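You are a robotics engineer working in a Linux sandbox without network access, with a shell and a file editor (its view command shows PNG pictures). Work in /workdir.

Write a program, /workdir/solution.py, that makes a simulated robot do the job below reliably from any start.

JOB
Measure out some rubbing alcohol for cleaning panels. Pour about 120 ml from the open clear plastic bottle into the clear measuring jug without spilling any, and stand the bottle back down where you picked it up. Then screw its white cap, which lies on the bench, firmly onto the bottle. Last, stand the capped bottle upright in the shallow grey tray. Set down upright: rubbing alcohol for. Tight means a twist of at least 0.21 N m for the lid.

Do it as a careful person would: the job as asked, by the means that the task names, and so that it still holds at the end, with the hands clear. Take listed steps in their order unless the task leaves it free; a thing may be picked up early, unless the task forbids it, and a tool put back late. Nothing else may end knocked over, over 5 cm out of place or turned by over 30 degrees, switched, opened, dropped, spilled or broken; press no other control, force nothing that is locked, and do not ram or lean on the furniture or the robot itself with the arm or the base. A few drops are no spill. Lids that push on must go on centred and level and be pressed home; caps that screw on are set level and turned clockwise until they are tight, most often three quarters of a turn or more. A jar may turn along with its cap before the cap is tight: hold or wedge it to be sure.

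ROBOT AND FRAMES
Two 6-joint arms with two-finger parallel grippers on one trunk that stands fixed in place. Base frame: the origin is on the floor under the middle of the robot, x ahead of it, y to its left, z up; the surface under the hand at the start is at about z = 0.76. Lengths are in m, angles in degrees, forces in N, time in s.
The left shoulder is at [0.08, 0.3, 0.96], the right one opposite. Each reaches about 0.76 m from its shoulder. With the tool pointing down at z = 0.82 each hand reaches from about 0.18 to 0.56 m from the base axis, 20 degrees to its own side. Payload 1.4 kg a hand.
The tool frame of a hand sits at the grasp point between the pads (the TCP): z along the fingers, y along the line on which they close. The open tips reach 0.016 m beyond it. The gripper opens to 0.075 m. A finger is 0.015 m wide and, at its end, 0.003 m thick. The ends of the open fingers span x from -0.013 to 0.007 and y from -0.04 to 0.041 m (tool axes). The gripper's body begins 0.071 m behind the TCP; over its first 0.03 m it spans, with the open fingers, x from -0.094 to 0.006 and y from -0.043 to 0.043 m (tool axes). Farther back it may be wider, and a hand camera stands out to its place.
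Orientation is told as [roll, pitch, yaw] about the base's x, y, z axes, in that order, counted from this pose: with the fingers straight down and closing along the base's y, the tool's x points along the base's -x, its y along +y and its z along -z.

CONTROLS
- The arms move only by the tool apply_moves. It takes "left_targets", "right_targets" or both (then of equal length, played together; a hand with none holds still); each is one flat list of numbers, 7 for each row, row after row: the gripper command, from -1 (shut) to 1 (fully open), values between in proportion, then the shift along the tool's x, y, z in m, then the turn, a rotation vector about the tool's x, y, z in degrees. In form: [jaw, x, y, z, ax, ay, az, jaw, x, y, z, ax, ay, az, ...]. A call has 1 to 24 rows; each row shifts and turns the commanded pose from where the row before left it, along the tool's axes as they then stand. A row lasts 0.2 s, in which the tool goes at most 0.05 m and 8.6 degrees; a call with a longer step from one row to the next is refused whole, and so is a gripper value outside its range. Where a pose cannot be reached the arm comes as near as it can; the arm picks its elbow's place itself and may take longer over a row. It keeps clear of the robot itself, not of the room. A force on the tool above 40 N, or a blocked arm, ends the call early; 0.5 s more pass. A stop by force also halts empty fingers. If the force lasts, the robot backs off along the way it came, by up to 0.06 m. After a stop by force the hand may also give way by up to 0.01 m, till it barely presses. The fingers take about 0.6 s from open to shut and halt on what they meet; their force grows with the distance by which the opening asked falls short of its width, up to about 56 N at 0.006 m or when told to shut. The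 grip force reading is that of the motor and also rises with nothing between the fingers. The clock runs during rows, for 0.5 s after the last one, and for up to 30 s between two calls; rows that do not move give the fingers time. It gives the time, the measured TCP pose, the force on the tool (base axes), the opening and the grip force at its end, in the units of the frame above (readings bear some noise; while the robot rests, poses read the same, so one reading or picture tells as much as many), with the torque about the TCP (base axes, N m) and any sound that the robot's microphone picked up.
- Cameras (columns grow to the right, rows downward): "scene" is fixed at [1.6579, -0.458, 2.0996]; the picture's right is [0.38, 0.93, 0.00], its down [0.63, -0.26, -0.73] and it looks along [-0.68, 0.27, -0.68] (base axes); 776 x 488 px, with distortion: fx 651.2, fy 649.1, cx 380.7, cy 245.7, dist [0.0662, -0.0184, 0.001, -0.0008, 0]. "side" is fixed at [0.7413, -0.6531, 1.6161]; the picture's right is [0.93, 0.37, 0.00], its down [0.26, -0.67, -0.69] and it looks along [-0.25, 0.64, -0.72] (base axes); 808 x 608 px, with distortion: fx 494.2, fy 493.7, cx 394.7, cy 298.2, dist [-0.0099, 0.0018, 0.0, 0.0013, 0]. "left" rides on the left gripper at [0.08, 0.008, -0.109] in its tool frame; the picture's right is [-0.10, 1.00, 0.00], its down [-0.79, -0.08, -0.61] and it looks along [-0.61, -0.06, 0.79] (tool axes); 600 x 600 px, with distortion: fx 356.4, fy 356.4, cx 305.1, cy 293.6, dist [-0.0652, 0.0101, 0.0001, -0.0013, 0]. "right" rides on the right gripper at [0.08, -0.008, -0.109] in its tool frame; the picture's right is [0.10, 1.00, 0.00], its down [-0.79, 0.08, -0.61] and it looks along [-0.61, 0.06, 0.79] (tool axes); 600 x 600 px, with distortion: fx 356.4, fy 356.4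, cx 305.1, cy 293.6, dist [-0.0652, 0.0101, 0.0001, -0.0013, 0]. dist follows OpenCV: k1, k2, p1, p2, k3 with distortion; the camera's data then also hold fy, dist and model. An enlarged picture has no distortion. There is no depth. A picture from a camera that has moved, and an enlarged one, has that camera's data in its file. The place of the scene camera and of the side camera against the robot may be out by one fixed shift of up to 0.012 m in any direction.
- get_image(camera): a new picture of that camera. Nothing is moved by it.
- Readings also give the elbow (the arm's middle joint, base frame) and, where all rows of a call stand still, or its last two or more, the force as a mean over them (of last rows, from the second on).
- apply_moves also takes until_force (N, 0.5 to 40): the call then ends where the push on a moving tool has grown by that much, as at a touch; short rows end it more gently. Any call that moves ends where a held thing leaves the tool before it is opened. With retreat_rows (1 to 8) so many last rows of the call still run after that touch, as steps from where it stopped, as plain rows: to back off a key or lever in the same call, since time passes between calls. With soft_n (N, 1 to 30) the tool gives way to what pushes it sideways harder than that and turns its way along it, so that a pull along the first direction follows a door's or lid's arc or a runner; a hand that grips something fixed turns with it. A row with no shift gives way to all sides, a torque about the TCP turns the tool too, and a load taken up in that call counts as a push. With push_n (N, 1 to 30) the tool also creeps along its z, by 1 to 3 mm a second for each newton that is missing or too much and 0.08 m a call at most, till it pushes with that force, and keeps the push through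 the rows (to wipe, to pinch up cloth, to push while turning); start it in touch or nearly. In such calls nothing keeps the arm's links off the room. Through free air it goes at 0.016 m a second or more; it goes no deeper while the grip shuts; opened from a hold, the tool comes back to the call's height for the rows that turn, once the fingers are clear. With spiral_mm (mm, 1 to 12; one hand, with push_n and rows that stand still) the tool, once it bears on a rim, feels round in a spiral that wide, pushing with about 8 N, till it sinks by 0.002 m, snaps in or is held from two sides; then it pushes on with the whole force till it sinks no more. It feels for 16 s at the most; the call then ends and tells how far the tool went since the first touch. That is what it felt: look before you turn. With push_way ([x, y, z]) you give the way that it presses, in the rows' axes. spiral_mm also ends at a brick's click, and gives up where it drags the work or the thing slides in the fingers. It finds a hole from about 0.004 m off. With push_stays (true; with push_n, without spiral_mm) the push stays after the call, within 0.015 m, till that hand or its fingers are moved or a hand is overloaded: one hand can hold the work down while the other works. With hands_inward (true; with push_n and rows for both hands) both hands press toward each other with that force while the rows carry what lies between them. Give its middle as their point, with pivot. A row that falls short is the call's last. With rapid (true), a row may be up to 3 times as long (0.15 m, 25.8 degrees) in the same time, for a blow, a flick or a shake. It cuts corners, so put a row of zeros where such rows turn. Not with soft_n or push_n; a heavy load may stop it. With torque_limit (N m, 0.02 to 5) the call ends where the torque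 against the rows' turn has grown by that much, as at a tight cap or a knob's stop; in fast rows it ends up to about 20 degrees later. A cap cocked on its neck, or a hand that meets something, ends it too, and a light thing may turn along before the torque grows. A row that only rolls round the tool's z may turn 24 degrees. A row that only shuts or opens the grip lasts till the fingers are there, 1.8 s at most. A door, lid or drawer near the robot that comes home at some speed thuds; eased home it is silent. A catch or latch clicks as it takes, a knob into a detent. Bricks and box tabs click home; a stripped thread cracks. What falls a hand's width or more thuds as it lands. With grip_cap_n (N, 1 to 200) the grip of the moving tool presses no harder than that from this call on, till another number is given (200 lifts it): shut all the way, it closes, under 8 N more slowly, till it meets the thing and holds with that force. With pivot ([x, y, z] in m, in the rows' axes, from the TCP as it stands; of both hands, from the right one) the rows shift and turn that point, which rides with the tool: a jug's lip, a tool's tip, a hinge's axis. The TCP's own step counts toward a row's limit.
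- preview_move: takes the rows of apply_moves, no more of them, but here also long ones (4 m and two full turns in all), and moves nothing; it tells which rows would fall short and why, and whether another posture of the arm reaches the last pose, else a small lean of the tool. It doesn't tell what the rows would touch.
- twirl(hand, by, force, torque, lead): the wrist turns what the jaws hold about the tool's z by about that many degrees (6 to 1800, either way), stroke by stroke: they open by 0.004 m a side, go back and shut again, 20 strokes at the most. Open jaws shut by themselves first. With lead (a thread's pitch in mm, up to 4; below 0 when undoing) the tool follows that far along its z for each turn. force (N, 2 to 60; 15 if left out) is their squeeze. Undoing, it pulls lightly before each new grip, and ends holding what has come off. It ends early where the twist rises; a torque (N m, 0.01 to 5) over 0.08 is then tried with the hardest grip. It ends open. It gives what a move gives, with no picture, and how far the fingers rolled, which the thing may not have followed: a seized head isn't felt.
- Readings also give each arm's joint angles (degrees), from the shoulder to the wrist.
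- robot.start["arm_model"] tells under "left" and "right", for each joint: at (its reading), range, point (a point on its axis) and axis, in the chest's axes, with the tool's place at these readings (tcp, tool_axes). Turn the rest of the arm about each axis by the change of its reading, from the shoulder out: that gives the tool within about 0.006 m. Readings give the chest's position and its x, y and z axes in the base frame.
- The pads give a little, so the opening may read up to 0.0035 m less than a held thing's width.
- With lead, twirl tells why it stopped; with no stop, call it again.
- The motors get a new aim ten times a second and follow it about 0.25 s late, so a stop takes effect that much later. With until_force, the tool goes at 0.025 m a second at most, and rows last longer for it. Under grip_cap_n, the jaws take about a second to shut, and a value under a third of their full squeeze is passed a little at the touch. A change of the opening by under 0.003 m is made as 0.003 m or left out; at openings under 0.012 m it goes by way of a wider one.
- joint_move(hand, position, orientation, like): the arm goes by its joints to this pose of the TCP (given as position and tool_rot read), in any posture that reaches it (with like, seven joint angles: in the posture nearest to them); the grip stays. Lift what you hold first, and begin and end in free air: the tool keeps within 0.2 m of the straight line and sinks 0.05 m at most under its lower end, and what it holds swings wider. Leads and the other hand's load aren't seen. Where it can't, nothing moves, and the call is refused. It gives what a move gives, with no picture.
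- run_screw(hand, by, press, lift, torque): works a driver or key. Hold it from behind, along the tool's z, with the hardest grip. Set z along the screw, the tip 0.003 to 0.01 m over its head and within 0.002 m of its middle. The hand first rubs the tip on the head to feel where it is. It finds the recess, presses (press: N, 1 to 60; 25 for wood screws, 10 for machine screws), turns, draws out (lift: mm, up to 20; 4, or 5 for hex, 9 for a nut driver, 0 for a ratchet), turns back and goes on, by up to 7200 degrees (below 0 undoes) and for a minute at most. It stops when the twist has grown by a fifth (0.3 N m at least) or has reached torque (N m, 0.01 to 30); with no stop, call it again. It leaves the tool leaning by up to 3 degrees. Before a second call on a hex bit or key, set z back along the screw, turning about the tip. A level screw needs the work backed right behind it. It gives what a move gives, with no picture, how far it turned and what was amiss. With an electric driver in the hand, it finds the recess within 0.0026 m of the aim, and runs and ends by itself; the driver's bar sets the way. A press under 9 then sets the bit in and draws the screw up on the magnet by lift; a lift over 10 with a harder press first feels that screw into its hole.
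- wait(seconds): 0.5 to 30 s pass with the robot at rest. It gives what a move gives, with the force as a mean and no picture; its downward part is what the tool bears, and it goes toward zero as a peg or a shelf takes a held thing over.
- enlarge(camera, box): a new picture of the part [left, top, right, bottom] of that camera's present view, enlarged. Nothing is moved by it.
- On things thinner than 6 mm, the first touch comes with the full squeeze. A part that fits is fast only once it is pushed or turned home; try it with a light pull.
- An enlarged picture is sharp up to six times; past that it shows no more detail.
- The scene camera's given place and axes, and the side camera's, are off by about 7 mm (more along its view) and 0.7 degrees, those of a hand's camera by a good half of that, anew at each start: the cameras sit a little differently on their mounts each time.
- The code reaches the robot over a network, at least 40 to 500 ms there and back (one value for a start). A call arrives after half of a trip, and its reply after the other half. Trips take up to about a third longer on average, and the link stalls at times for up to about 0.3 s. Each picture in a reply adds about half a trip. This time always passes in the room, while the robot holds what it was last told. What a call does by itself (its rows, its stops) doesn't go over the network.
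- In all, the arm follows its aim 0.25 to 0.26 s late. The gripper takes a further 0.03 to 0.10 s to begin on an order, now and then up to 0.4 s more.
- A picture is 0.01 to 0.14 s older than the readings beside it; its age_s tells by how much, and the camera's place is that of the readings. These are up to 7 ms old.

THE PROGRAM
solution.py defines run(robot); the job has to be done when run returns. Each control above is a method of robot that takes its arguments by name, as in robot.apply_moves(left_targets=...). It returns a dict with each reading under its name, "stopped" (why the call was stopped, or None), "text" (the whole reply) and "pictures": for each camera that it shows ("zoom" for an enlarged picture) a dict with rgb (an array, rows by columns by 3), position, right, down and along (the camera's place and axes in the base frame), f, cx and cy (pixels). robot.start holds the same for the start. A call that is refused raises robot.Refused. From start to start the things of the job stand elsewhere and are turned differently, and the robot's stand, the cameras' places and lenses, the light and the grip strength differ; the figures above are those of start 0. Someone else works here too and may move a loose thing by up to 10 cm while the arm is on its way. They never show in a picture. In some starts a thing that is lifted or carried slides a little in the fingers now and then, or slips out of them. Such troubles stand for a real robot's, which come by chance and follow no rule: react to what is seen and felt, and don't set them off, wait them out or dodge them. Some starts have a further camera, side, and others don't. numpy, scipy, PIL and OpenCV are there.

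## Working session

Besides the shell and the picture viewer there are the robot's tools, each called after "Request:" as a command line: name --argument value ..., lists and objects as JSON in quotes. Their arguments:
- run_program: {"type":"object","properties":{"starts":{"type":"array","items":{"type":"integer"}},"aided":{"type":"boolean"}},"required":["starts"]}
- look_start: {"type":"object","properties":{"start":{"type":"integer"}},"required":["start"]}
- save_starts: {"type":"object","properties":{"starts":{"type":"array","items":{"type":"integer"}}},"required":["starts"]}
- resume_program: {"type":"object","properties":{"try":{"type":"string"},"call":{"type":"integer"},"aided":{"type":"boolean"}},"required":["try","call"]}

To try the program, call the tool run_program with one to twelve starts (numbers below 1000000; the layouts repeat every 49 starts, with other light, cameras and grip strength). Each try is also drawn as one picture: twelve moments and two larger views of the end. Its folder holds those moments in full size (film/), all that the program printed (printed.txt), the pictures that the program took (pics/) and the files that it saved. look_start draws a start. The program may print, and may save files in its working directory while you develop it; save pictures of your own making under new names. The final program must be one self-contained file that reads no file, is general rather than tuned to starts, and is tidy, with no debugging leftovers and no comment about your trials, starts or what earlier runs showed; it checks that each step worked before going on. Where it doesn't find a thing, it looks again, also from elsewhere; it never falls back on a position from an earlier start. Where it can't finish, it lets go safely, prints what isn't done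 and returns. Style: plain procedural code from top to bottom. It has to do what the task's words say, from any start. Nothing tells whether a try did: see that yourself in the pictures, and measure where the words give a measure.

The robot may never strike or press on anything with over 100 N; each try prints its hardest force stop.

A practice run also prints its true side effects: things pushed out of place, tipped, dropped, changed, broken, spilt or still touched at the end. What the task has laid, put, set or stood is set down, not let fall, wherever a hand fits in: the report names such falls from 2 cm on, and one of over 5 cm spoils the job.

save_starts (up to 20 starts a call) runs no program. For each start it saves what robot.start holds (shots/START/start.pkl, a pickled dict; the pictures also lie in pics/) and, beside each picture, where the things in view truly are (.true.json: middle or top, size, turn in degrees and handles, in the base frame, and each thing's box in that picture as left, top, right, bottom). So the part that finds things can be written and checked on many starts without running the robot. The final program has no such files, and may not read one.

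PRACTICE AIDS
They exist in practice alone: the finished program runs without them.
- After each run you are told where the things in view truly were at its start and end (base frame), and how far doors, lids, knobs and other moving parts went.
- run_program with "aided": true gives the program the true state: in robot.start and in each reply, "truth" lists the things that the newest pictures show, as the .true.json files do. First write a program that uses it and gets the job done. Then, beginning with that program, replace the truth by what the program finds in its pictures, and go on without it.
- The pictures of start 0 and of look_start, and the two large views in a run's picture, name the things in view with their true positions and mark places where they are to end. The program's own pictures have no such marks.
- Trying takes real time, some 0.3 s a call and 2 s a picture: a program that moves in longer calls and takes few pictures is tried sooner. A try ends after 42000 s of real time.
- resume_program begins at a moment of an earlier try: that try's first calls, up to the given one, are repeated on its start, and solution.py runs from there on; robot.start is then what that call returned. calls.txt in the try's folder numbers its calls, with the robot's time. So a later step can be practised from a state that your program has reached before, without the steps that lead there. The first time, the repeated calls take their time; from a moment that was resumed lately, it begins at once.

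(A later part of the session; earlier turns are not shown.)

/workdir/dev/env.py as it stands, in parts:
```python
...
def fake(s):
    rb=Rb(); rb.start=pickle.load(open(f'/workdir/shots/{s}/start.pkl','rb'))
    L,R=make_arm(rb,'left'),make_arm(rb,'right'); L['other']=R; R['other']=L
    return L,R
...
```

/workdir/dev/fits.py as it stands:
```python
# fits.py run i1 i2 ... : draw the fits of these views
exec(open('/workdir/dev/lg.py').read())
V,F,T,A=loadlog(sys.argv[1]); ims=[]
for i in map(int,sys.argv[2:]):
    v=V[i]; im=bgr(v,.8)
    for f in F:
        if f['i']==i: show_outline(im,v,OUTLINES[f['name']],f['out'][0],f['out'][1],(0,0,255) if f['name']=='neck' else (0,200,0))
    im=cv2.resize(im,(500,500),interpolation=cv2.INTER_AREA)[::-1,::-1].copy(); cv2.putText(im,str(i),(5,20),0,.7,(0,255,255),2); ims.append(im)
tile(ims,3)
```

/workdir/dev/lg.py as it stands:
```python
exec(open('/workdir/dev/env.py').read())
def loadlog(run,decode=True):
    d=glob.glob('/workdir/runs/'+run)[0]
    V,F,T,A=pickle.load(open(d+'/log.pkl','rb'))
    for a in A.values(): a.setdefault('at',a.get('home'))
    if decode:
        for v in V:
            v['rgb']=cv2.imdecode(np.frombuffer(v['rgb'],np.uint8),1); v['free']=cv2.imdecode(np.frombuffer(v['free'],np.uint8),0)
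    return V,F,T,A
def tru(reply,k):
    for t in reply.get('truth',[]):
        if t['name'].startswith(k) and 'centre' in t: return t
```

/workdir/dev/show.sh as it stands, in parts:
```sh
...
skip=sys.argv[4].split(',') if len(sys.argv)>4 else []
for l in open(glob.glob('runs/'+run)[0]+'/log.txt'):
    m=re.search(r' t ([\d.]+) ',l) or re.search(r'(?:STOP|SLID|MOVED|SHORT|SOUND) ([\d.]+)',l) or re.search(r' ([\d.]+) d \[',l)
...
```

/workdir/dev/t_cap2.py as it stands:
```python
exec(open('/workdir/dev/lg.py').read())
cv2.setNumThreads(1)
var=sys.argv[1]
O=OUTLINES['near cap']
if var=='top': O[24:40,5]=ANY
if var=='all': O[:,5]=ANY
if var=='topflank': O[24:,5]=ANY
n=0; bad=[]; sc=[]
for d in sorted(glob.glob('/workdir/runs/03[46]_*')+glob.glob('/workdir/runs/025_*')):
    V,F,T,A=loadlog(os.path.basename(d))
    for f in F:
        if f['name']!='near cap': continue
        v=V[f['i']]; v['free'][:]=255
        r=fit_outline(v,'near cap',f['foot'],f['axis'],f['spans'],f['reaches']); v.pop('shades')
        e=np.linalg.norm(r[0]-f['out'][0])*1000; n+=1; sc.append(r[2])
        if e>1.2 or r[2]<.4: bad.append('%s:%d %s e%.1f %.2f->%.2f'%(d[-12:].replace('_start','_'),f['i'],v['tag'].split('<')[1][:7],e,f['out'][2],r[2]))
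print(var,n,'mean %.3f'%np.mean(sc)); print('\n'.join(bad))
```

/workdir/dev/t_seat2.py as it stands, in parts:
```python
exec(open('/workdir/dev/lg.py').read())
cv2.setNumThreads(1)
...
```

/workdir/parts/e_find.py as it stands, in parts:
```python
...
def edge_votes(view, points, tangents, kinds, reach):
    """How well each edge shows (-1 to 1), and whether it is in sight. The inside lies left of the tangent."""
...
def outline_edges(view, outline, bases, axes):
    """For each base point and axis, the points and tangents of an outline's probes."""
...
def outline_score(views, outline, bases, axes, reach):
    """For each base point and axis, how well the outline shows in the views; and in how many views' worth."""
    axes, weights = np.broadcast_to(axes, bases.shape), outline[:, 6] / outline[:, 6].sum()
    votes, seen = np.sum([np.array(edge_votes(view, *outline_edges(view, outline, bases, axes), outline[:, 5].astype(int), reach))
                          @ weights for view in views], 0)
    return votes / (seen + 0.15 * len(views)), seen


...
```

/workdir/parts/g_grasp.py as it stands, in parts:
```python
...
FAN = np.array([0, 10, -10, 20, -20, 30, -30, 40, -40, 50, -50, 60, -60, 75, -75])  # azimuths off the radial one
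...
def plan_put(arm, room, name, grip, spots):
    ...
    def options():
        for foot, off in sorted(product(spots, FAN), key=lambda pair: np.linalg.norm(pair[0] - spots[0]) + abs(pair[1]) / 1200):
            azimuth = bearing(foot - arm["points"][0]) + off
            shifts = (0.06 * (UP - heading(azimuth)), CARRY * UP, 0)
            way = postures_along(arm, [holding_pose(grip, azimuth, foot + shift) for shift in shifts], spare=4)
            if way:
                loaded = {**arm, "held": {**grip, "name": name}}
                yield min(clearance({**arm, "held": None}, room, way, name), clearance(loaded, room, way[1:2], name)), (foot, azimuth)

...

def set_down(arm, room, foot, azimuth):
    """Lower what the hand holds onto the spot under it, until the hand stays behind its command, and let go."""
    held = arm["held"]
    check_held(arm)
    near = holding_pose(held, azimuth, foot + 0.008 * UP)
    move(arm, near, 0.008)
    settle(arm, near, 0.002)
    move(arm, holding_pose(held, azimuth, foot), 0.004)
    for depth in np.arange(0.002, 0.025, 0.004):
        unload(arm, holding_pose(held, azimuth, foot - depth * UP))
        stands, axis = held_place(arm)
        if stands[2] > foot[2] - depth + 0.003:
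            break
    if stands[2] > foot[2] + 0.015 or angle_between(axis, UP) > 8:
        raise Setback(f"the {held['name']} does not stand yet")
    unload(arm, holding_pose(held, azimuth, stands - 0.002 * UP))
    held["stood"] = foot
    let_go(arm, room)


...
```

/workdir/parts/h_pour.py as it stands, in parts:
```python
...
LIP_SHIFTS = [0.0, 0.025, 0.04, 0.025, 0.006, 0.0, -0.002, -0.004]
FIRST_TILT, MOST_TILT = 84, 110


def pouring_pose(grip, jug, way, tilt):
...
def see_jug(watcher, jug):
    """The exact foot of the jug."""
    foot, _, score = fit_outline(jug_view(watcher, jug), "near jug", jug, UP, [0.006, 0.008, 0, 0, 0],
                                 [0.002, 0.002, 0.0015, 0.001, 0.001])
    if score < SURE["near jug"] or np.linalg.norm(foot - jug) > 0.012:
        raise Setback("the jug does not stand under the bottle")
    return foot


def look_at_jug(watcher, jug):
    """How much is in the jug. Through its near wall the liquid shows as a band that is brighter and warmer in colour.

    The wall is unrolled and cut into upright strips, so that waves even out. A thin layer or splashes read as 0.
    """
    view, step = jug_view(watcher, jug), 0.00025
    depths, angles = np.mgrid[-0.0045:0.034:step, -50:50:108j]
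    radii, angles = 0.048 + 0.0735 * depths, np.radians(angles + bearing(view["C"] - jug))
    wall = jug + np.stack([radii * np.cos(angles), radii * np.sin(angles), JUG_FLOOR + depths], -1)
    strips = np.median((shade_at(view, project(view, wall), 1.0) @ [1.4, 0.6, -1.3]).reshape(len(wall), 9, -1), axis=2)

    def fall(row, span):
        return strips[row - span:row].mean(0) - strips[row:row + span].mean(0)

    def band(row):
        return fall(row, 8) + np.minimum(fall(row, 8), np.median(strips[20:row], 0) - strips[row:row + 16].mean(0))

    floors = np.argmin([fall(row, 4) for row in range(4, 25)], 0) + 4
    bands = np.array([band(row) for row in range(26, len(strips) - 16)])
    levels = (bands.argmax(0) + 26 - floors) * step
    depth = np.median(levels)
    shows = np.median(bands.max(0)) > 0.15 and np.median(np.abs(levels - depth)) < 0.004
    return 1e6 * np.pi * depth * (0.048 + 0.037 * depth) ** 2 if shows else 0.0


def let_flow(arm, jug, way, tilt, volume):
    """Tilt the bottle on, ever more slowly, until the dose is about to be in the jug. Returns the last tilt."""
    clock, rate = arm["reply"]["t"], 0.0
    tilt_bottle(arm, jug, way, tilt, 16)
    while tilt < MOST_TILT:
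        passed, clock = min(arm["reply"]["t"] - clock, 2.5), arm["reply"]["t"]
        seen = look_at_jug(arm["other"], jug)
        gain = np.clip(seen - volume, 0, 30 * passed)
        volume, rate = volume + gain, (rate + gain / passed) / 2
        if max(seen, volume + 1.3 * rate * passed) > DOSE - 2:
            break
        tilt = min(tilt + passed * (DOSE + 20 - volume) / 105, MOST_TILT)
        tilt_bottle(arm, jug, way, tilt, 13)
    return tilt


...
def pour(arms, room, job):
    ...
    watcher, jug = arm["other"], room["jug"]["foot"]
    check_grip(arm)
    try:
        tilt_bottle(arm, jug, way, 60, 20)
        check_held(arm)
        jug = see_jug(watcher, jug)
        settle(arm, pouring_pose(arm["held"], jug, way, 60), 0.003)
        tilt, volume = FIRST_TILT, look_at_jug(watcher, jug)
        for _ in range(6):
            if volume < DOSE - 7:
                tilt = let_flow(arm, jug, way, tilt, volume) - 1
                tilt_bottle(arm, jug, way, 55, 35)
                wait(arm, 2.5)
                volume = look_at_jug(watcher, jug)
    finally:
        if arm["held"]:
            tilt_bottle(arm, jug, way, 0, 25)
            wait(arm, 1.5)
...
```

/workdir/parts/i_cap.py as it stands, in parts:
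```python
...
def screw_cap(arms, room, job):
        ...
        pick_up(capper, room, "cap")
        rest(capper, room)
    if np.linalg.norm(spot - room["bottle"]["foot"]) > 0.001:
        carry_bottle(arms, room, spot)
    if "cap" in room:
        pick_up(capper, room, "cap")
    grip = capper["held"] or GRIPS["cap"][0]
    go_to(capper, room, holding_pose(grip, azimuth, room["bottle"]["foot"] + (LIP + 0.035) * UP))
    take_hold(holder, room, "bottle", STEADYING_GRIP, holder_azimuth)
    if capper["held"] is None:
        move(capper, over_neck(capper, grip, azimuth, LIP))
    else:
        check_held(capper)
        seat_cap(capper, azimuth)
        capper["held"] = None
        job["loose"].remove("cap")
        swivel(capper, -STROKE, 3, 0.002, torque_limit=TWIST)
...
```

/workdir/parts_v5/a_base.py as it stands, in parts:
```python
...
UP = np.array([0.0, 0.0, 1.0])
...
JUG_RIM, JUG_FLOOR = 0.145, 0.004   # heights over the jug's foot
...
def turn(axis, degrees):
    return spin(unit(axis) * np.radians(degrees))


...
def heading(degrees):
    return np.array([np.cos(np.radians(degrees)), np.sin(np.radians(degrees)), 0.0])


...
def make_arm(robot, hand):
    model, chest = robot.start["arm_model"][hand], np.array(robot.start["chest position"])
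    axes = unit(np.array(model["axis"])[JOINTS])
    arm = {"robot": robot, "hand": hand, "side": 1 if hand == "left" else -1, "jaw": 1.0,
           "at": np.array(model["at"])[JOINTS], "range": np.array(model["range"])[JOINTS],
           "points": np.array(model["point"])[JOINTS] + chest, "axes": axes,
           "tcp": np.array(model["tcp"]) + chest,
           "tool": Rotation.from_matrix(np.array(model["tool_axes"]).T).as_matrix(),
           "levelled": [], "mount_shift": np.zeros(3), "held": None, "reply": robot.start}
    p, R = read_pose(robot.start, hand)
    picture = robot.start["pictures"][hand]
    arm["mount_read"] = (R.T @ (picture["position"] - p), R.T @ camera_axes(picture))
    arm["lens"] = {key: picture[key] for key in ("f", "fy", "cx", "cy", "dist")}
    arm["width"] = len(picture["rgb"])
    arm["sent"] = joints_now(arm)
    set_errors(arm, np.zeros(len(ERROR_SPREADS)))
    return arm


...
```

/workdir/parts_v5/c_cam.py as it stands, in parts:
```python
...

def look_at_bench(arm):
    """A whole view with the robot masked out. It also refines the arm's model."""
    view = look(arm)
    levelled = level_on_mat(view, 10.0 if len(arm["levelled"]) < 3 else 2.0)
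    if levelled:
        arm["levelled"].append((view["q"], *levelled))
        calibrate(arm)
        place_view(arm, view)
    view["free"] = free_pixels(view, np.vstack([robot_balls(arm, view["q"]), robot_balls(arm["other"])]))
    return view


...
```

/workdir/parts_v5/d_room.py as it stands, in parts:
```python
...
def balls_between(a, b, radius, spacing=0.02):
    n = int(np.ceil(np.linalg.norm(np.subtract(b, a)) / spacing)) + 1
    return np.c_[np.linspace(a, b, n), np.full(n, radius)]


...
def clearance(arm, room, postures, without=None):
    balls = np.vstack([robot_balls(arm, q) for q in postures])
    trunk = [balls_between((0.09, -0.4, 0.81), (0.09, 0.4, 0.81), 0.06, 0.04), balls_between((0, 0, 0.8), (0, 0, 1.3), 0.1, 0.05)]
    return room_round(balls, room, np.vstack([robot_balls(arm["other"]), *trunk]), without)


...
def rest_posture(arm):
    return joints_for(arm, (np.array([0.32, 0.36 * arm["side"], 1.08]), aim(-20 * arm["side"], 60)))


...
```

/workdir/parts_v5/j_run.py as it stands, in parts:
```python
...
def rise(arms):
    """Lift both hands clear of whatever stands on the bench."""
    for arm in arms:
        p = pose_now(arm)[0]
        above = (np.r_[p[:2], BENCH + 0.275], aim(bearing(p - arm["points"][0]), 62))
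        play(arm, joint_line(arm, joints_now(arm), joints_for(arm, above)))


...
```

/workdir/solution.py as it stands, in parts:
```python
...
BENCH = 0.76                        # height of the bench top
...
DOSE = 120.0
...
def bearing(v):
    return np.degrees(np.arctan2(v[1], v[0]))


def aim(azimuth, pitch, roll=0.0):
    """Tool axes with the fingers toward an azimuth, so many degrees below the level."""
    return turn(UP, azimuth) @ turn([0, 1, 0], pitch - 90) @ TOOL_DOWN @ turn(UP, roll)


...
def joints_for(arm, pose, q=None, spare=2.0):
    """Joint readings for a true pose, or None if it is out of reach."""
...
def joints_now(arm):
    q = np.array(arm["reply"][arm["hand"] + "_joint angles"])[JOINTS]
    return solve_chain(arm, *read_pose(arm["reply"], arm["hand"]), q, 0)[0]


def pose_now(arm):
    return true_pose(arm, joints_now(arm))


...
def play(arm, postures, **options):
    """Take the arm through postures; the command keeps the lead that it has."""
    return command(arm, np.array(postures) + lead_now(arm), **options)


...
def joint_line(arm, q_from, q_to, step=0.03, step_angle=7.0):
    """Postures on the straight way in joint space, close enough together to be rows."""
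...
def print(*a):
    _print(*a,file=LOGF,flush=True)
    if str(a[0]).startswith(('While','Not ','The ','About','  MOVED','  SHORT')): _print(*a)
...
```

```bash
cd /workdir && python3 - <<'EOF'
def sub(f,a,b):
    s=open(f).read(); assert s.count(a)==1,(f,a,s.count(a)); open(f,'w').write(s.replace(a,b))
f='parts/h_pour.py'
sub(f,"FIRST_TILT, MOST_TILT = 84, 110\n","FIRST_TILT, MOST_TILT = 84, 110\nYIELD = 15                          # ml that one more degree of tilt lets out, at the most\n")
sub(f,'''    """Tilt the bottle on, ever more slowly, until the dose is about to be in the jug. Returns the last tilt."""
    clock, rate = arm["reply"]["t"], 0.0
''','''    """Tilt the bottle on, ever more slowly, until the dose is about to be in the jug. Returns the last tilt.

    While splashes hide the level, it is reckoned from the tilt.
    """
    clock, rate, reckoned = arm["reply"]["t"], 0.0, volume
''')
sub(f,'''        volume, rate = volume + gain, (rate + gain / passed) / 2
        if max(seen, volume + 1.3 * rate * passed) > DOSE - 2:
            break
        tilt = min(tilt + passed * (DOSE + 20 - volume) / 105, MOST_TILT)
''','''        volume, rate, reckoned = volume + gain, (rate + gain / passed) / 2, seen or reckoned
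        if max(reckoned, volume + 1.3 * rate * passed) > DOSE - 2:
            break
        step = min(passed * (DOSE + 20 - volume) / 105, MOST_TILT - tilt)
        tilt, reckoned = tilt + step, reckoned + YIELD * step
''')
sub(f,"for _ in range(6):\n            if volume < DOSE - 7:","for _ in range(8):\n            if volume < DOSE - 7:")
EOF
sed -n '/^def let_flow/,/^def bring_to/p' parts/h_pour.py
cat > dev/lint.py <<'EOF'
import ast,sys,collections
src=open('/workdir/solution.py').read(); t=ast.parse(src)
loads=collections.Counter(n.id for n in ast.walk(t) if isinstance(n,ast.Name) and isinstance(n.ctx,ast.Load))
for n in t.body:
    names=[]
    if isinstance(n,(ast.FunctionDef,ast.ClassDef)): names=[n.name]
    elif isinstance(n,ast.Assign): names=[x.id for tg in n.targets for x in ast.walk(tg) if isinstance(x,ast.Name)]
    elif isinstance(n,(ast.Import,ast.ImportFrom)): names=[(a.asname or a.name) for a in n.names]
    for x in names:
        if not loads[x] and x!='run': print('unused',x)
    if isinstance(n,ast.FunctionDef):
        used={x.id for x in ast.walk(n) if isinstance(x,ast.Name) and isinstance(x.ctx,ast.Load)}
        for x in {x.id for x in ast.walk(n) if isinstance(x,ast.Name) and isinstance(x.ctx,ast.Store)}|{a.arg for a in ast.walk(n) if isinstance(a,ast.arg)}:
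            if x not in used and x!='_': print('unused in',n.name,x)
import builtins
stores={x.id for x in ast.walk(t) if isinstance(x,ast.Name) and isinstance(x.ctx,ast.Store)}|{a.arg for a in ast.walk(t) if isinstance(a,ast.arg)}|{n.name for n in ast.walk(t) if isinstance(n,(ast.FunctionDef,ast.ClassDef,ast.ExceptHandler))}|{(a.asname or a.name) for n in ast.walk(t) if isinstance(n,(ast.Import,ast.ImportFrom)) for a in n.names}
print('undefined',[x for x in loads if x not in stores and not hasattr(builtins,x)])
print('lines',src.count('\n'),'long',[(i+1,len(l)) for i,l in enumerate(src.split('\n')) if len(l)>125])
EOF
dev/build.sh; python3 dev/lint.py
cat > /tmp/t.py <<'EOF'
exec(open('/workdir/dev/env.py').read())
o=[]
for d in glob.glob('/workdir/shots/*'):
    s=int(os.path.basename(d))
    for arm in fake(s):
        p=pose_now(arm)[0]; q=joints_for(arm,(np.r_[p[:2],BENCH+.275],aim(bearing(p-arm['points'][0]),62)))
        o.append((*p,q is None))
o=np.array(o); print(len(o),np.abs(o).min(0),np.abs(o).max(0))
EOF
python3 /tmp/t.py
```

```text
def let_flow(arm, jug, way, tilt, volume):
    """Tilt the bottle on, ever more slowly, until the dose is about to be in the jug. Returns the last tilt.

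    While splashes hide the level, it is reckoned from the tilt.
    """
    clock, rate, reckoned = arm["reply"]["t"], 0.0, volume
    tilt_bottle(arm, jug, way, tilt, 16)
    while tilt < MOST_TILT:
        passed, clock = min(arm["reply"]["t"] - clock, 2.5), arm["reply"]["t"]
        seen = look_at_jug(arm["other"], jug)
        gain = np.clip(seen - volume, 0, 30 * passed)
        volume, rate, reckoned = volume + gain, (rate + gain / passed) / 2, seen or reckoned
        if max(reckoned, volume + 1.3 * rate * passed) > DOSE - 2:
            break
        step = min(passed * (DOSE + 20 - volume) / 105, MOST_TILT - tilt)
        tilt, reckoned = tilt + step, reckoned + YIELD * step
        tilt_bottle(arm, jug, way, tilt, 13)
    return tilt


def bring_to_jug(arm, room):
unused in stand_in_tray job
undefined []
lines 1647 long [(551, 130), (730, 130), (1137, 128), (1143, 134)]
124 [0.2101 0.2958 0.8766 0.    ] [0.4984 0.6151 0.8946 0.    ]
```

```bash
cd /workdir && for n in 551 730 1137 1143; do sed -n ${n}p solution.py; done; python3 - <<'EOF'
def sub(f,a,b):
    s=open(f).read(); assert s.count(a)==1,(f,a,s.count(a)); open(f,'w').write(s.replace(a,b))
sub('parts/h_pour.py',"shows = np.median(bands.max(0)) > 0.15 and","shows = depth > 0.003 and np.median(bands.max(0)) > 0.15 and")
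sub('parts/d_room.py',"""    trunk = [balls_between((0.09, -0.4, 0.81), (0.09, 0.4, 0.81), 0.06, 0.04), balls_between((0, 0, 0.8), (0, 0, 1.3), 0.1, 0.05)]""",
"""    trunk = [balls_between((0.09, -0.4, 0.81), (0.09, 0.4, 0.81), 0.06, 0.04),
             balls_between((0, 0, 0.8), (0, 0, 1.3), 0.1, 0.05)]""")
sub('parts/e_find.py',"""    votes, seen = np.sum([np.array(edge_votes(view, *outline_edges(view, outline, bases, axes), outline[:, 5].astype(int), reach))
                          @ weights for view in views], 0)""",
"""    kinds = outline[:, 5].astype(int)
    votes, seen = np.sum([np.array(edge_votes(view, *outline_edges(view, outline, bases, axes), kinds, reach)) @ weights
                          for view in views], 0)""")
sub('parts/g_grasp.py',"""        for foot, off in sorted(product(spots, FAN), key=lambda pair: np.linalg.norm(pair[0] - spots[0]) + abs(pair[1]) / 1200):""",
"""        choices = sorted(product(spots, FAN), key=lambda pair: np.linalg.norm(pair[0] - spots[0]) + abs(pair[1]) / 1200)
        for foot, off in choices:""")
sub('parts/g_grasp.py',"""                loaded = {**arm, "held": {**grip, "name": name}}
                yield min(clearance({**arm, "held": None}, room, way, name), clearance(loaded, room, way[1:2], name)), (foot, azimuth)""",
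"""                empty, loaded = {**arm, "held": None}, {**arm, "held": {**grip, "name": name}}
                yield min(clearance(empty, room, way, name), clearance(loaded, room, way[1:2], name)), (foot, azimuth)""")
sub('parts/j_run.py',"""        above = (np.r_[p[:2], BENCH + 0.275], aim(bearing(p - arm["points"][0]), 62))
        play(arm, joint_line(arm, joints_now(arm), joints_for(arm, above)))""",
"""        above = joints_for(arm, (np.r_[p[:2], BENCH + 0.275], aim(bearing(p - arm["points"][0]), 62)))
        play(arm, joint_line(arm, joints_now(arm), rest_posture(arm) if above is None else above))""")
EOF
dev/build.sh; python3 dev/lint.py; python3 dev/t_plan.py 3 | cut -c1-200; dev/build.sh dev/x_log.py
```

```text
    trunk = [balls_between((0.09, -0.4, 0.81), (0.09, 0.4, 0.81), 0.06, 0.04), balls_between((0, 0, 0.8), (0, 0, 1.3), 0.1, 0.05)]
    votes, seen = np.sum([np.array(edge_votes(view, *outline_edges(view, outline, bases, axes), outline[:, 5].astype(int), reach))
        for foot, off in sorted(product(spots, FAN), key=lambda pair: np.linalg.norm(pair[0] - spots[0]) + abs(pair[1]) / 1200):
                yield min(clearance({**arm, "held": None}, room, way, name), clearance(loaded, room, way[1:2], name)), (foot, azimuth)
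unused in stand_in_tray job
undefined []
lines 1650 long []
3 [Lb] Sl (0.46,0.08) d58 a110 2s [Rb] [Lc] [Rb] l:screw_/6 [Rb] T40/+30/c19 e96 10s
```

Request:
run_program --starts '[343,295,297,299]' --aided true

```text
start 343: the program ran to its end; ended at 450 s after 287 calls; force stops 0; side effects: none; picture: runs/038_start343/film.png
truly, at the start (base frame, m): rubbing alcohol bottle middle [0.474, 0.085, 0.839], turned -140.0 degrees; measuring jug middle [0.569, 0.324, 0.832], turned -126.0 degrees; tray for finished work top [0.5, -0.27, 0.764], turned -90.0 degrees; tray for finished work middle [0.5, -0.27, 0.777], turned -90.0 degrees; lid middle [0.48, -0.03, 0.768], turned -90.0 degrees; press plug middle [0.715, -0.25, 0.814], turned -180.0 degrees
truly, at the end (base frame, m): rubbing alcohol bottle middle [0.45, -0.269, 0.843], turned 178.0 degrees; measuring jug middle [0.569, 0.324, 0.832], turned -126.0 degrees; tray for finished work top [0.5, -0.27, 0.764], turned -90.0 degrees; lid middle [0.45, -0.269, 0.918], turned -46.0 degrees; tray for finished work middle [0.5, -0.27, 0.777], turned -90.0 degrees
truly, parts that move: tongs arm turns from -6 (shut) to 0 (open) degrees: 0 at the start, 0 to 0 on the way, 0 at the end
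About 121 ml are in the jug.
The job is done.

start 295: the program ran to its end; ended at 432 s after 285 calls; force stops 0; side effects: none; picture: runs/038_start295/film.png
truly, at the start (base frame, m): rubbing alcohol bottle middle [0.604, -0.034, 0.839], turned 32.0 degrees; measuring jug middle [0.521, 0.322, 0.832], turned 162.0 degrees; tray for finished work top [0.489, -0.359, 0.764], turned 6.0 degrees; tray for finished work middle [0.489, -0.359, 0.777], turned 6.0 degrees; lid middle [0.48, -0.03, 0.768], turned -90.0 degrees; press plug middle [0.715, -0.25, 0.814], turned -180.0 degrees
truly, at the end (base frame, m): rubbing alcohol bottle middle [0.523, -0.363, 0.843], turned -1.0 degrees; measuring jug middle [0.521, 0.322, 0.832], turned 162.0 degrees; tray for finished work top [0.489, -0.359, 0.764], turned 6.0 degrees; lid middle [0.523, -0.363, 0.918], turned -93.0 degrees; tray for finished work middle [0.489, -0.359, 0.777], turned 6.0 degrees
truly, parts that move: breaker reset button slides from 0 (shut) to 4 (open) mm: -0 at the start, -0 to -0 on the way, -0 at the end; tongs arm turns from -6 (shut) to 0 (open) degrees: 0 at the start, 0 to 0 on the way, 0 at the end
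About 115 ml are in the jug.
The job is done.

start 297: the program ran to its end; ended at 470 s after 288 calls; force stops 0; side effects: none; picture: runs/038_start297/film.png
truly, at the start (base frame, m): rubbing alcohol bottle middle [0.451, 0.023, 0.839], turned 130.0 degrees; measuring jug middle [0.507, 0.259, 0.832], turned -153.0 degrees; tray for finished work top [0.47, -0.301, 0.764], turned -103.0 degrees; tray for finished work middle [0.47, -0.301, 0.777], turned -103.0 degrees; lid middle [0.48, -0.08, 0.768], turned -90.0 degrees; press plug middle [0.715, -0.3, 0.814], turned -180.0 degrees
truly, at the end (base frame, m): rubbing alcohol bottle middle [0.508, -0.304, 0.843], turned 96.0 degrees; measuring jug middle [0.507, 0.259, 0.832], turned -153.0 degrees; tray for finished work top [0.47, -0.301, 0.764], turned -103.0 degrees; lid middle [0.508, -0.304, 0.918], turned 6.0 degrees; tray for finished work middle [0.47, -0.301, 0.777], turned -103.0 degrees
truly, parts that move: tongs arm turns from -6 (shut) to 0 (open) degrees: 0 at the start, 0 to 0 on the way, 0 at the end
About 115 ml are in the jug.
The job is done.

start 299: the program ran to its end; ended at 506 s after 274 calls; force stops 0; side effects: none; picture: runs/038_start299/film.png
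truly, at the start (base frame, m): rubbing alcohol bottle middle [0.534, -0.103, 0.839], turned -53.0 degrees; measuring jug middle [0.461, 0.262, 0.832], turned 151.0 degrees; tray for finished work top [0.419, -0.339, 0.764], turned 98.0 degrees; tray for finished work middle [0.419, -0.339, 0.777], turned 98.0 degrees; press plug middle [0.665, -0.25, 0.814], turned -180.0 degrees; lid middle [0.43, -0.03, 0.768], turned -90.0 degrees
truly, at the end (base frame, m): rubbing alcohol bottle middle [0.459, -0.34, 0.843], turned -77.0 degrees; measuring jug middle [0.461, 0.262, 0.832], turned 151.0 degrees; tray for finished work top [0.419, -0.339, 0.764], turned 98.0 degrees; lid middle [0.459, -0.34, 0.917], turned -21.0 degrees; tray for finished work middle [0.419, -0.339, 0.777], turned 98.0 degrees; press plug middle [0.665, -0.25, 0.814], turned -180.0 degrees
truly, parts that move: breaker reset button slides from 0 (shut) to 4 (open) mm: -0 at the start, -0 to -0 on the way, -0 at the end; tongs arm turns from -6 (shut) to 0 (open) degrees: 0 at the start, 0 to 0 on the way, 0 at the end
About 124 ml are in the jug.
The job is done.
```

```bash
cd /workdir; cat > dev/sum.py <<'EOF'
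# sum.py glob : one line per run with stand-back error, strokes, slides, lowest scores
exec(open('/workdir/dev/lg.py').read())
import re
for d in sorted(glob.glob('/workdir/runs/'+sys.argv[1])):
    L=open(d+'/log.txt').read().split('\n')
    R=lambda l:np.array([float(x) for x in re.search(r'R\[([^\]]*)\]',l).group(1).split()])
    th=[l for l in L if l.startswith('take_hold')][0]; sd=[l for l in L if l.startswith('set_down')][0]
    lows={}
    for l in L:
        m=re.match(r'  fit \d+ (near \w+|neck) .* sc (\S+)',l)
        if m: lows[m.group(1)]=min(lows.get(m.group(1),9),float(m.group(2)))
    st=''.join('!' if 'stop True' in l else '.' for l in L if l.startswith('swivel') and ' -45 az' in l)
    errs=[np.hypot(*[float(x) for x in m.group(1).split()]) for l in L for m in [re.search(r'err \[([^\]]*)\]',l)] if m]
    print(d[-12:],'back %.0f mm'%(1000*np.linalg.norm(R(th)-R(sd))),st,'seat tries',sum(l.startswith('line_up') for l in L)//2,'lows',*['%s %.2f'%(k[-3:],v) for k,v in lows.items()],'find err<=%.0f'%max(errs),'none',sum('None' in l for l in L if l.startswith('  find')),
          '|',' '.join(re.sub(r' +',' ',l.split("['")[0]) for l in L if l.startswith(('  SLID','  MOVED','  SOUND','  STOP')) and 'torque' not in l and not re.search('swivel|tighten|dip',l))[:200])
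EOF
python3 dev/sum.py '03[678]_*'
```

```text
036_start253 back 2 mm ......!! seat tries 2 lows tle 0.34 jug 0.42 cap 0.52 eck 0.39 find err<=12 none 0 |  SLID 253.6 lid [-1. 4. -1.] 
036_start264 back 4 mm ......!! seat tries 1 lows tle 0.37 jug 0.40 cap 0.52 eck 0.42 find err<=11 none 0 |  MOVED 443.9 rub [ 1. -4. 0.] 0 
036_start266 back 3 mm ......!! seat tries 1 lows tle 0.41 jug 0.32 cap 0.19 eck 0.51 find err<=17 none 0 | 
036_start275 back 6 mm ......!! seat tries 1 lows tle 0.33 jug 0.36 cap 0.54 eck 0.48 find err<=14 none 0 | 
037_start296 back 4 mm ......!! seat tries 1 lows tle 0.28 jug 0.40 cap 0.50 eck 0.17 find err<=11 none 0 | 
037_start298 back 2 mm ......!! seat tries 1 lows tle 0.36 jug 0.44 cap 0.56 eck 0.42 find err<=9 none 0 |  SLID 277.3 lid [-1. 4. -2.] 
037_start306 back 3 mm ......!! seat tries 1 lows tle 0.39 jug 0.38 cap 0.58 eck 0.47 find err<=8 none 0 |  SLID 77.5 rub [ 5. -1. 2.]   SLID 90.4 rub [ 4. -1. 3.] 
037_start329 back 4 mm ......!! seat tries 1 lows tle 0.31 jug 0.35 cap 0.23 eck 0.42 find err<=11 none 0 |  SLID 75.1 rub [ 7. 0. -3.]   SLID 124.3 rub [ 0. 3. -3.] 
038_start295 back 5 mm ......!! seat tries 1 lows tle 0.37 jug 0.45 cap 0.50 eck 0.53 find err<=9 none 0 |  SLID 241.2 lid [-2. -3. 1.] 
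038_start297 back 1 mm ......!! seat tries 1 lows tle 0.41 jug 0.46 cap 0.54 eck 0.50 find err<=7 none 0 | 
038_start299 back 4 mm ......!! seat tries 1 lows tle 0.32 jug 0.41 cap 0.52 eck 0.50 find err<=8 none 0 | 
038_start343 back 2 mm ......!! seat tries 1 lows tle 0.33 jug 0.42 cap 0.54 eck 0.44 find err<=21 none 0 |  SLID 202.6 rub [15. -0. 5.]   SLID 422.9 rub [-0. 3. 3.] 
```

```bash
cd /workdir && grep -n -B3 -A3 'sc 0.2[0-9]' runs/037_start329/log.txt | cut -c1-180; echo; grep -n -B4 -A6 'SLID 202.6' runs/038_start343/log.txt | cut -c1-180; grep 'find' runs/038_start343/log.txt | cut -c1-100; i=$(grep 'near cap.*sc 0.2' runs/037_start329/log.txt | awk '{print $2}' | head -1); python3 dev/fits.py 037_start329 $i $((i+1))
```

```text
91-  fit 51 near cap see_near<see_standing<take_hold<pick_up 254.3 d [1.6 1.4 0.5] lean 0.0 sc 0.37
92-set_jaw l t 258.8 (1384) 0.000 p [ 0.482  -0.0304  0.778 ] R[0.463 0.076 0.839]/0/51 L[ 0.481 -0.031  0.768]/0/-90 gap 0.0307 22.8
93-take_hold l t 258.8 (1384)  R[0.463 0.076 0.839]/0/51 L[ 0.481 -0.031  0.768]/0/-90 gap 0.0307 22.8
94:  fit 52 near cap see_near<check_held<check_grip<pick_up 261.7 d [ 1.3 -2.1 16.3] lean 1.6 sc 0.28
95:  fit 53 near cap see_near<check_held<check_grip<pick_up 261.7 d [-1.4 -4.4 17. ] lean 2.0 sc 0.23
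96-pick_up l t 261.7 (1399)  R[0.463 0.076 0.839]/0/51 L[ 0.481 -0.031  0.812]/0/-90 gap 0.0307 23.0
97-set_jaw r t 272.9 (1429) 0.075 p [ 0.3193 -0.3603  1.0812] R[0.463 0.076 0.839]/0/51 L[0.463 0.08  0.963]/0/172 gap 0.075 0.1
98-  fit 54 near bottle see_near<see_standing<take_hold<screw_cap 278.4 d [-1.9  2.3 -2.2] lean 0.0 sc 0.49

68-set_jaw r t 197.3 (1408) 0.000 p [0.4828 0.0988 0.8321] R[0.474 0.086 0.839]/1/-161 L[ 0.48  -0.03   0.768]/0/-90 gap 0.0576 21.8
69-take_hold r t 197.3 (1408)  R[0.474 0.086 0.839]/1/-161 L[ 0.48  -0.03   0.768]/0/-90 gap 0.0576 21.8
70-  fit 44 near bottle see_near<check_held<check_grip<pick_up 200.5 d [0.5 2.4 1.1] lean 1.0 sc 0.37
71-pick_up r t 200.5 (1421)  R[0.471 0.087 0.875]/1/-160 L[ 0.48  -0.03   0.768]/0/-90 gap 0.0576 21.8
72:  SLID 202.6 rub [15. -0.  5.] ['command', 'play', 'go', 'go_to']
73-bring_over r t 203.7 (1430) [0.4737 0.12   0.76  ] az 45 R[0.47  0.109 0.863]/1/-157 L[ 0.48  -0.03   0.768]/0/-90 gap 0.0572 21.1
74-  fit 45 near bottle see_near<check_held<set_down<carry_bottle 203.7 d [  0.2   2.  -16. ] lean 1.9 sc 0.42
75-unload r t 208.8 (1451) foot [0.473  0.1208 0.761 ] R[0.47 0.11 0.84]/2/-157 L[ 0.48  -0.03   0.768]/0/-90 gap 0.0572 21.5
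76-unload r t 209.6 (1454) foot [0.4742 0.1222 0.7608] R[0.47  0.111 0.84 ]/3/-157 L[ 0.48  -0.03   0.768]/0/-90 gap 0.0572 20.8
77-unload r t 210.6 (1459) foot [0.4742 0.1226 0.7609] R[0.47  0.111 0.84 ]/3/-157 L[ 0.48  -0.03   0.768]/0/-90 gap 0.0572 20.8
78-set_jaw r t 212.2 (1463) 0.075 p [0.4792 0.1248 0.8467] R[0.467 0.108 0.839]/0/-157 L[ 0.48  -0.03   0.768]/0/-90 gap 0.0749 0.2
  find bottle 8 [0.4759 0.0848 0.76  ] err [ 2. -0.] 
  find cap 8 [ 0.4837 -0.03    0.76  ]  
  find jug 8 [0.5824 0.337  0.76  ] err [5. 2.] 
  find tray 8 [ 0.5038 -0.2688  0.76  ] err [4. 1.] 
  find bottle 1 [0.4769 0.0797 0.76  ] err [ 3. -5.] moved 5
  find jug 1 [0.581  0.3552 0.76  ] err [ 4. 20.] moved 18
  find jug 1 [0.5906 0.3521 0.76  ] err [13. 17.] moved 10
  find cap 8 [ 0.4829 -0.0306  0.76  ]  
  find tray 8 [ 0.5026 -0.2687  0.76  ] err [3. 1.] 
  find jug 8 [0.5842 0.3364 0.76  ] err [7. 1.] 
  find bottle 8 [0.4767 0.0845 0.76  ] err [ 2. -2.] 
  find bottle 1 [0.4761 0.0907 0.76  ] err [1. 5.] moved 4
  find cap 1 [ 0.4831 -0.0377  0.76  ] err [ 3. -8.] moved 8
  find bottle 1 [0.4694 0.119  0.76  ] err [2. 6.] moved 2
  find tray 1 [ 0.4988 -0.2771  0.76  ] err [-1. -7.] moved 10
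```

View /workdir/v/a.png

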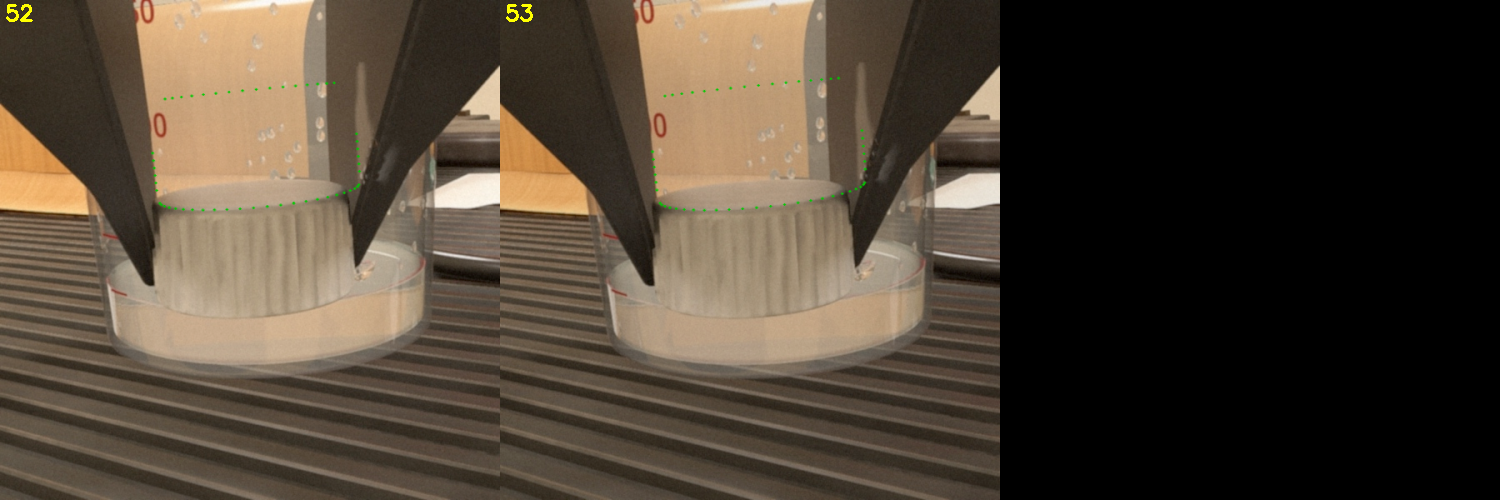

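```bash
cd /workdir && cat > /tmp/t.py <<'EOF'
exec(open('/workdir/dev/lg.py').read())
import re
for d in sorted(glob.glob('/workdir/runs/03[4678]_*')):
    V,F,T,A=loadlog(os.path.basename(d),False); L=open(d+'/log.txt').read().split('\n')
    f=[f for f in F if f['name']=='near jug'][0]; v=V[f['i']]; m=v['truth']['mea']
    c=np.array(m['centre'])-.014*heading(m['yaw'])
    e=[re.sub(' +',' ',x) for l in L if l.startswith('  find jug') for x in re.findall(r'err (\[[^\]]*\])',l)][:3]
    # lip at the end of the pour
    rows=[(tru(r,'rub'),poses) for t,h,st,r,sent,poses in T if 'tilt_bottle' in st and tru(r,'rub') and tru(r,'rub')['tilt']>88]
    print(d[-12:],v['hand'][0],*e,'see',((f['out'][0]-c)[:2]*1000).round(),'dist %.2f'%np.linalg.norm(v['C']-c),'lev',len(A[v['hand']]['levelled']),'of',sum(w['hand']==v['hand'] and 'look_at_bench' in w['tag'] for w in V))
EOF
python3 /tmp/t.py; sed -i "s/03\[46\]_\*')+glob.glob('\/workdir\/runs\/025_\*')/03[4678]_*')/" dev/t_cap2.py; sed -i "s/f\['spans'\],f/[min(s,.008) if k==2 else s for k,s in enumerate(f['spans'])],f/" dev/t_cap2.py; export OMP_NUM_THREADS=1 OPENBLAS_NUM_THREADS=1; (timeout 500 python3 dev/t_cap2.py all > /tmp/a & timeout 500 python3 dev/t_cap2.py same > /tmp/b; wait); cat /tmp/a /tmp/b
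```

```text
034_start206 r [5. 3.] [8. 4.] [-1. 6.] see [0. 7.] dist 0.56 lev 12 of 12
034_start211 r [5. 0.] [ 4. 10.] [0. 6.] see [-3. 10.] dist 0.52 lev 23 of 23
034_start214 r [2. 1.] [ 0. -3.] [1. 0.] see [2. 2.] dist 0.60 lev 14 of 17
034_start230 r [5. 2.] [ 6. -5.] [-2. 2.] see [-1.  3.] dist 0.65 lev 12 of 12
036_start253 r [4. 2.] [10. 7.] [4. 5.] see [5. 3.] dist 0.39 lev 12 of 12
036_start264 r [2. 2.] [7. 8.] [2. 4.] see [-1.  7.] dist 0.47 lev 20 of 20
036_start266 r [8. 1.] [6. 7.] [13. 11.] see [6. 3.] dist 0.40 lev 16 of 16
036_start275 r [ 6. -1.] [7. 3.] [11. 8.] see [5. 2.] dist 0.40 lev 12 of 12
037_start296 r [ 5. -1.] [ 4. -1.] [6. 1.] see [2. 1.] dist 0.64 lev 16 of 16
037_start298 r [ 2. -1.] [4. 2.] [3. 4.] see [1. 4.] dist 0.61 lev 12 of 12
037_start306 r [4. 0.] [ 1. -2.] [-2. 3.] see [-3.  5.] dist 0.40 lev 12 of 12
037_start329 r [5. 1.] [11. 1.] [5. 2.] see [3. 5.] dist 0.40 lev 12 of 12
038_start295 r [4. 1.] [5. 8.] [1. 7.] see [-1. 10.] dist 0.64 lev 12 of 12
038_start297 r [5. 4.] [-1. 7.] [4. 5.] see [2. 6.] dist 0.64 lev 12 of 12
038_start299 r [4. 1.] [6. 0.] [6. 6.] see [4. 3.] dist 0.40 lev 12 of 12
038_start343 r [5. 2.] [ 4. 20.] [13. 17.] see [ 7. 15.] dist 0.39 lev 11 of 12
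all 248 mean 0.614
034_211:87 is_seat e1.4 0.65->0.48
036_264:62 is_seat e5.9 0.56->0.59
036_266:50 see_sta e8.4 0.19->0.52
036_266:51 see_sta e9.1 0.21->0.52
037_329:51 see_sta e0.0 0.37->0.36
037_329:52 check_h e16.5 0.28->0.29
037_329:53 check_h e17.8 0.23->0.30
same 248 mean 0.614
036_266:50 see_sta e8.4 0.19->0.52
036_266:51 see_sta e9.2 0.21->0.51
037_329:51 see_sta e0.1 0.37->0.36
037_329:52 check_h e16.5 0.28->0.29
037_329:53 check_h e28.2 0.23->0.34
```

```bash
cd /workdir && cat > /tmp/t.py <<'EOF'
exec(open('/workdir/dev/lg.py').read())
import re
E=[]
for d in sorted(glob.glob('/workdir/runs/03[4678]_*')):
    V,F,T,A=loadlog(os.path.basename(d),False); L=open(d+'/log.txt').read().split('\n')
    f=[f for f in F if f['name']=='near jug'][0]; v=V[f['i']]; m=v['truth']['mea']
    c=np.array(m['centre'])-.014*heading(m['yaw'])
    sv=np.array([float(x) for x in re.search(r'\[([^\]]*)\]',[l for l in L if l.startswith('  find jug') and 'None' not in l][0]).group(1).split()])
    held=[w['held'] for w in V if w['held'] and w['i']<f['i']][-1]; o=[]
    for t,h,st,r,sent,poses in T:
        b=tru(r,'rub')
        if 'tilt_bottle' in st and b and b['tilt']>88:
            ax=poses[h][0][1]@held['axis']; ax=turn(np.cross(UP,ax),b['tilt'])@UP
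            o.append(np.array(b['centre'])+.079*ax-np.r_[c[:2],BENCH+JUG_RIM])
    o=np.array(o)*1000; e=o.mean(0); e2=e[:2]+1000*(sv-f['out'][0])[:2]; E.append((*e[:2],*e2))
    print(d[-12:],h[0],'lip',e.round(),'max %.0f zmin %.0f'%(np.linalg.norm(o[:,:2],axis=1).max(),o[:,2].min()),'with survey',e2.round())
E=np.array(E); print(E.mean(0),np.sqrt((E**2).mean(0)))
EOF
python3 /tmp/t.py
```

```text
034_start206 r lip [-3.  6. 52.] max 8 zmin 48 with survey [3. 2.]
034_start211 r lip [-5. 10. 54.] max 13 zmin 50 with survey [3. 0.]
034_start214 r lip [ 2.  3. 54.] max 6 zmin 49 with survey [2. 3.]
034_start230 r lip [-2.  4. 53.] max 6 zmin 50 with survey [4. 3.]
036_start253 r lip [ 8.  5. 53.] max 12 zmin 49 with survey [7. 4.]
036_start264 r lip [-3.  6. 50.] max 8 zmin 46 with survey [-0.  1.]
036_start266 r lip [ 8.  4. 51.] max 10 zmin 49 with survey [9. 2.]
036_start275 r lip [ 5. -1. 58.] max 7 zmin 57 with survey [ 6. -3.]
037_start296 r lip [ 0.  2. 52.] max 4 zmin 47 with survey [3. 0.]
037_start298 r lip [ 3.  6. 52.] max 7 zmin 48 with survey [4. 0.]
037_start306 r lip [-2.  5. 53.] max 6 zmin 51 with survey [5. 1.]
037_start329 r lip [-1.  5. 56.] max 6 zmin 53 with survey [1. 1.]
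038_start295 r lip [ 0.  9. 54.] max 10 zmin 50 with survey [5. 0.]
038_start297 r lip [ 2.  6. 52.] max 8 zmin 48 with survey [5. 4.]
038_start299 r lip [ 4.  3. 50.] max 6 zmin 49 with survey [3. 1.]
038_start343 r lip [ 6. 14. 52.] max 16 zmin 51 with survey [4. 1.]
[1.374  5.4451 4.0257 1.2051] [4.0803 6.3098 4.6296 2.0274]
```

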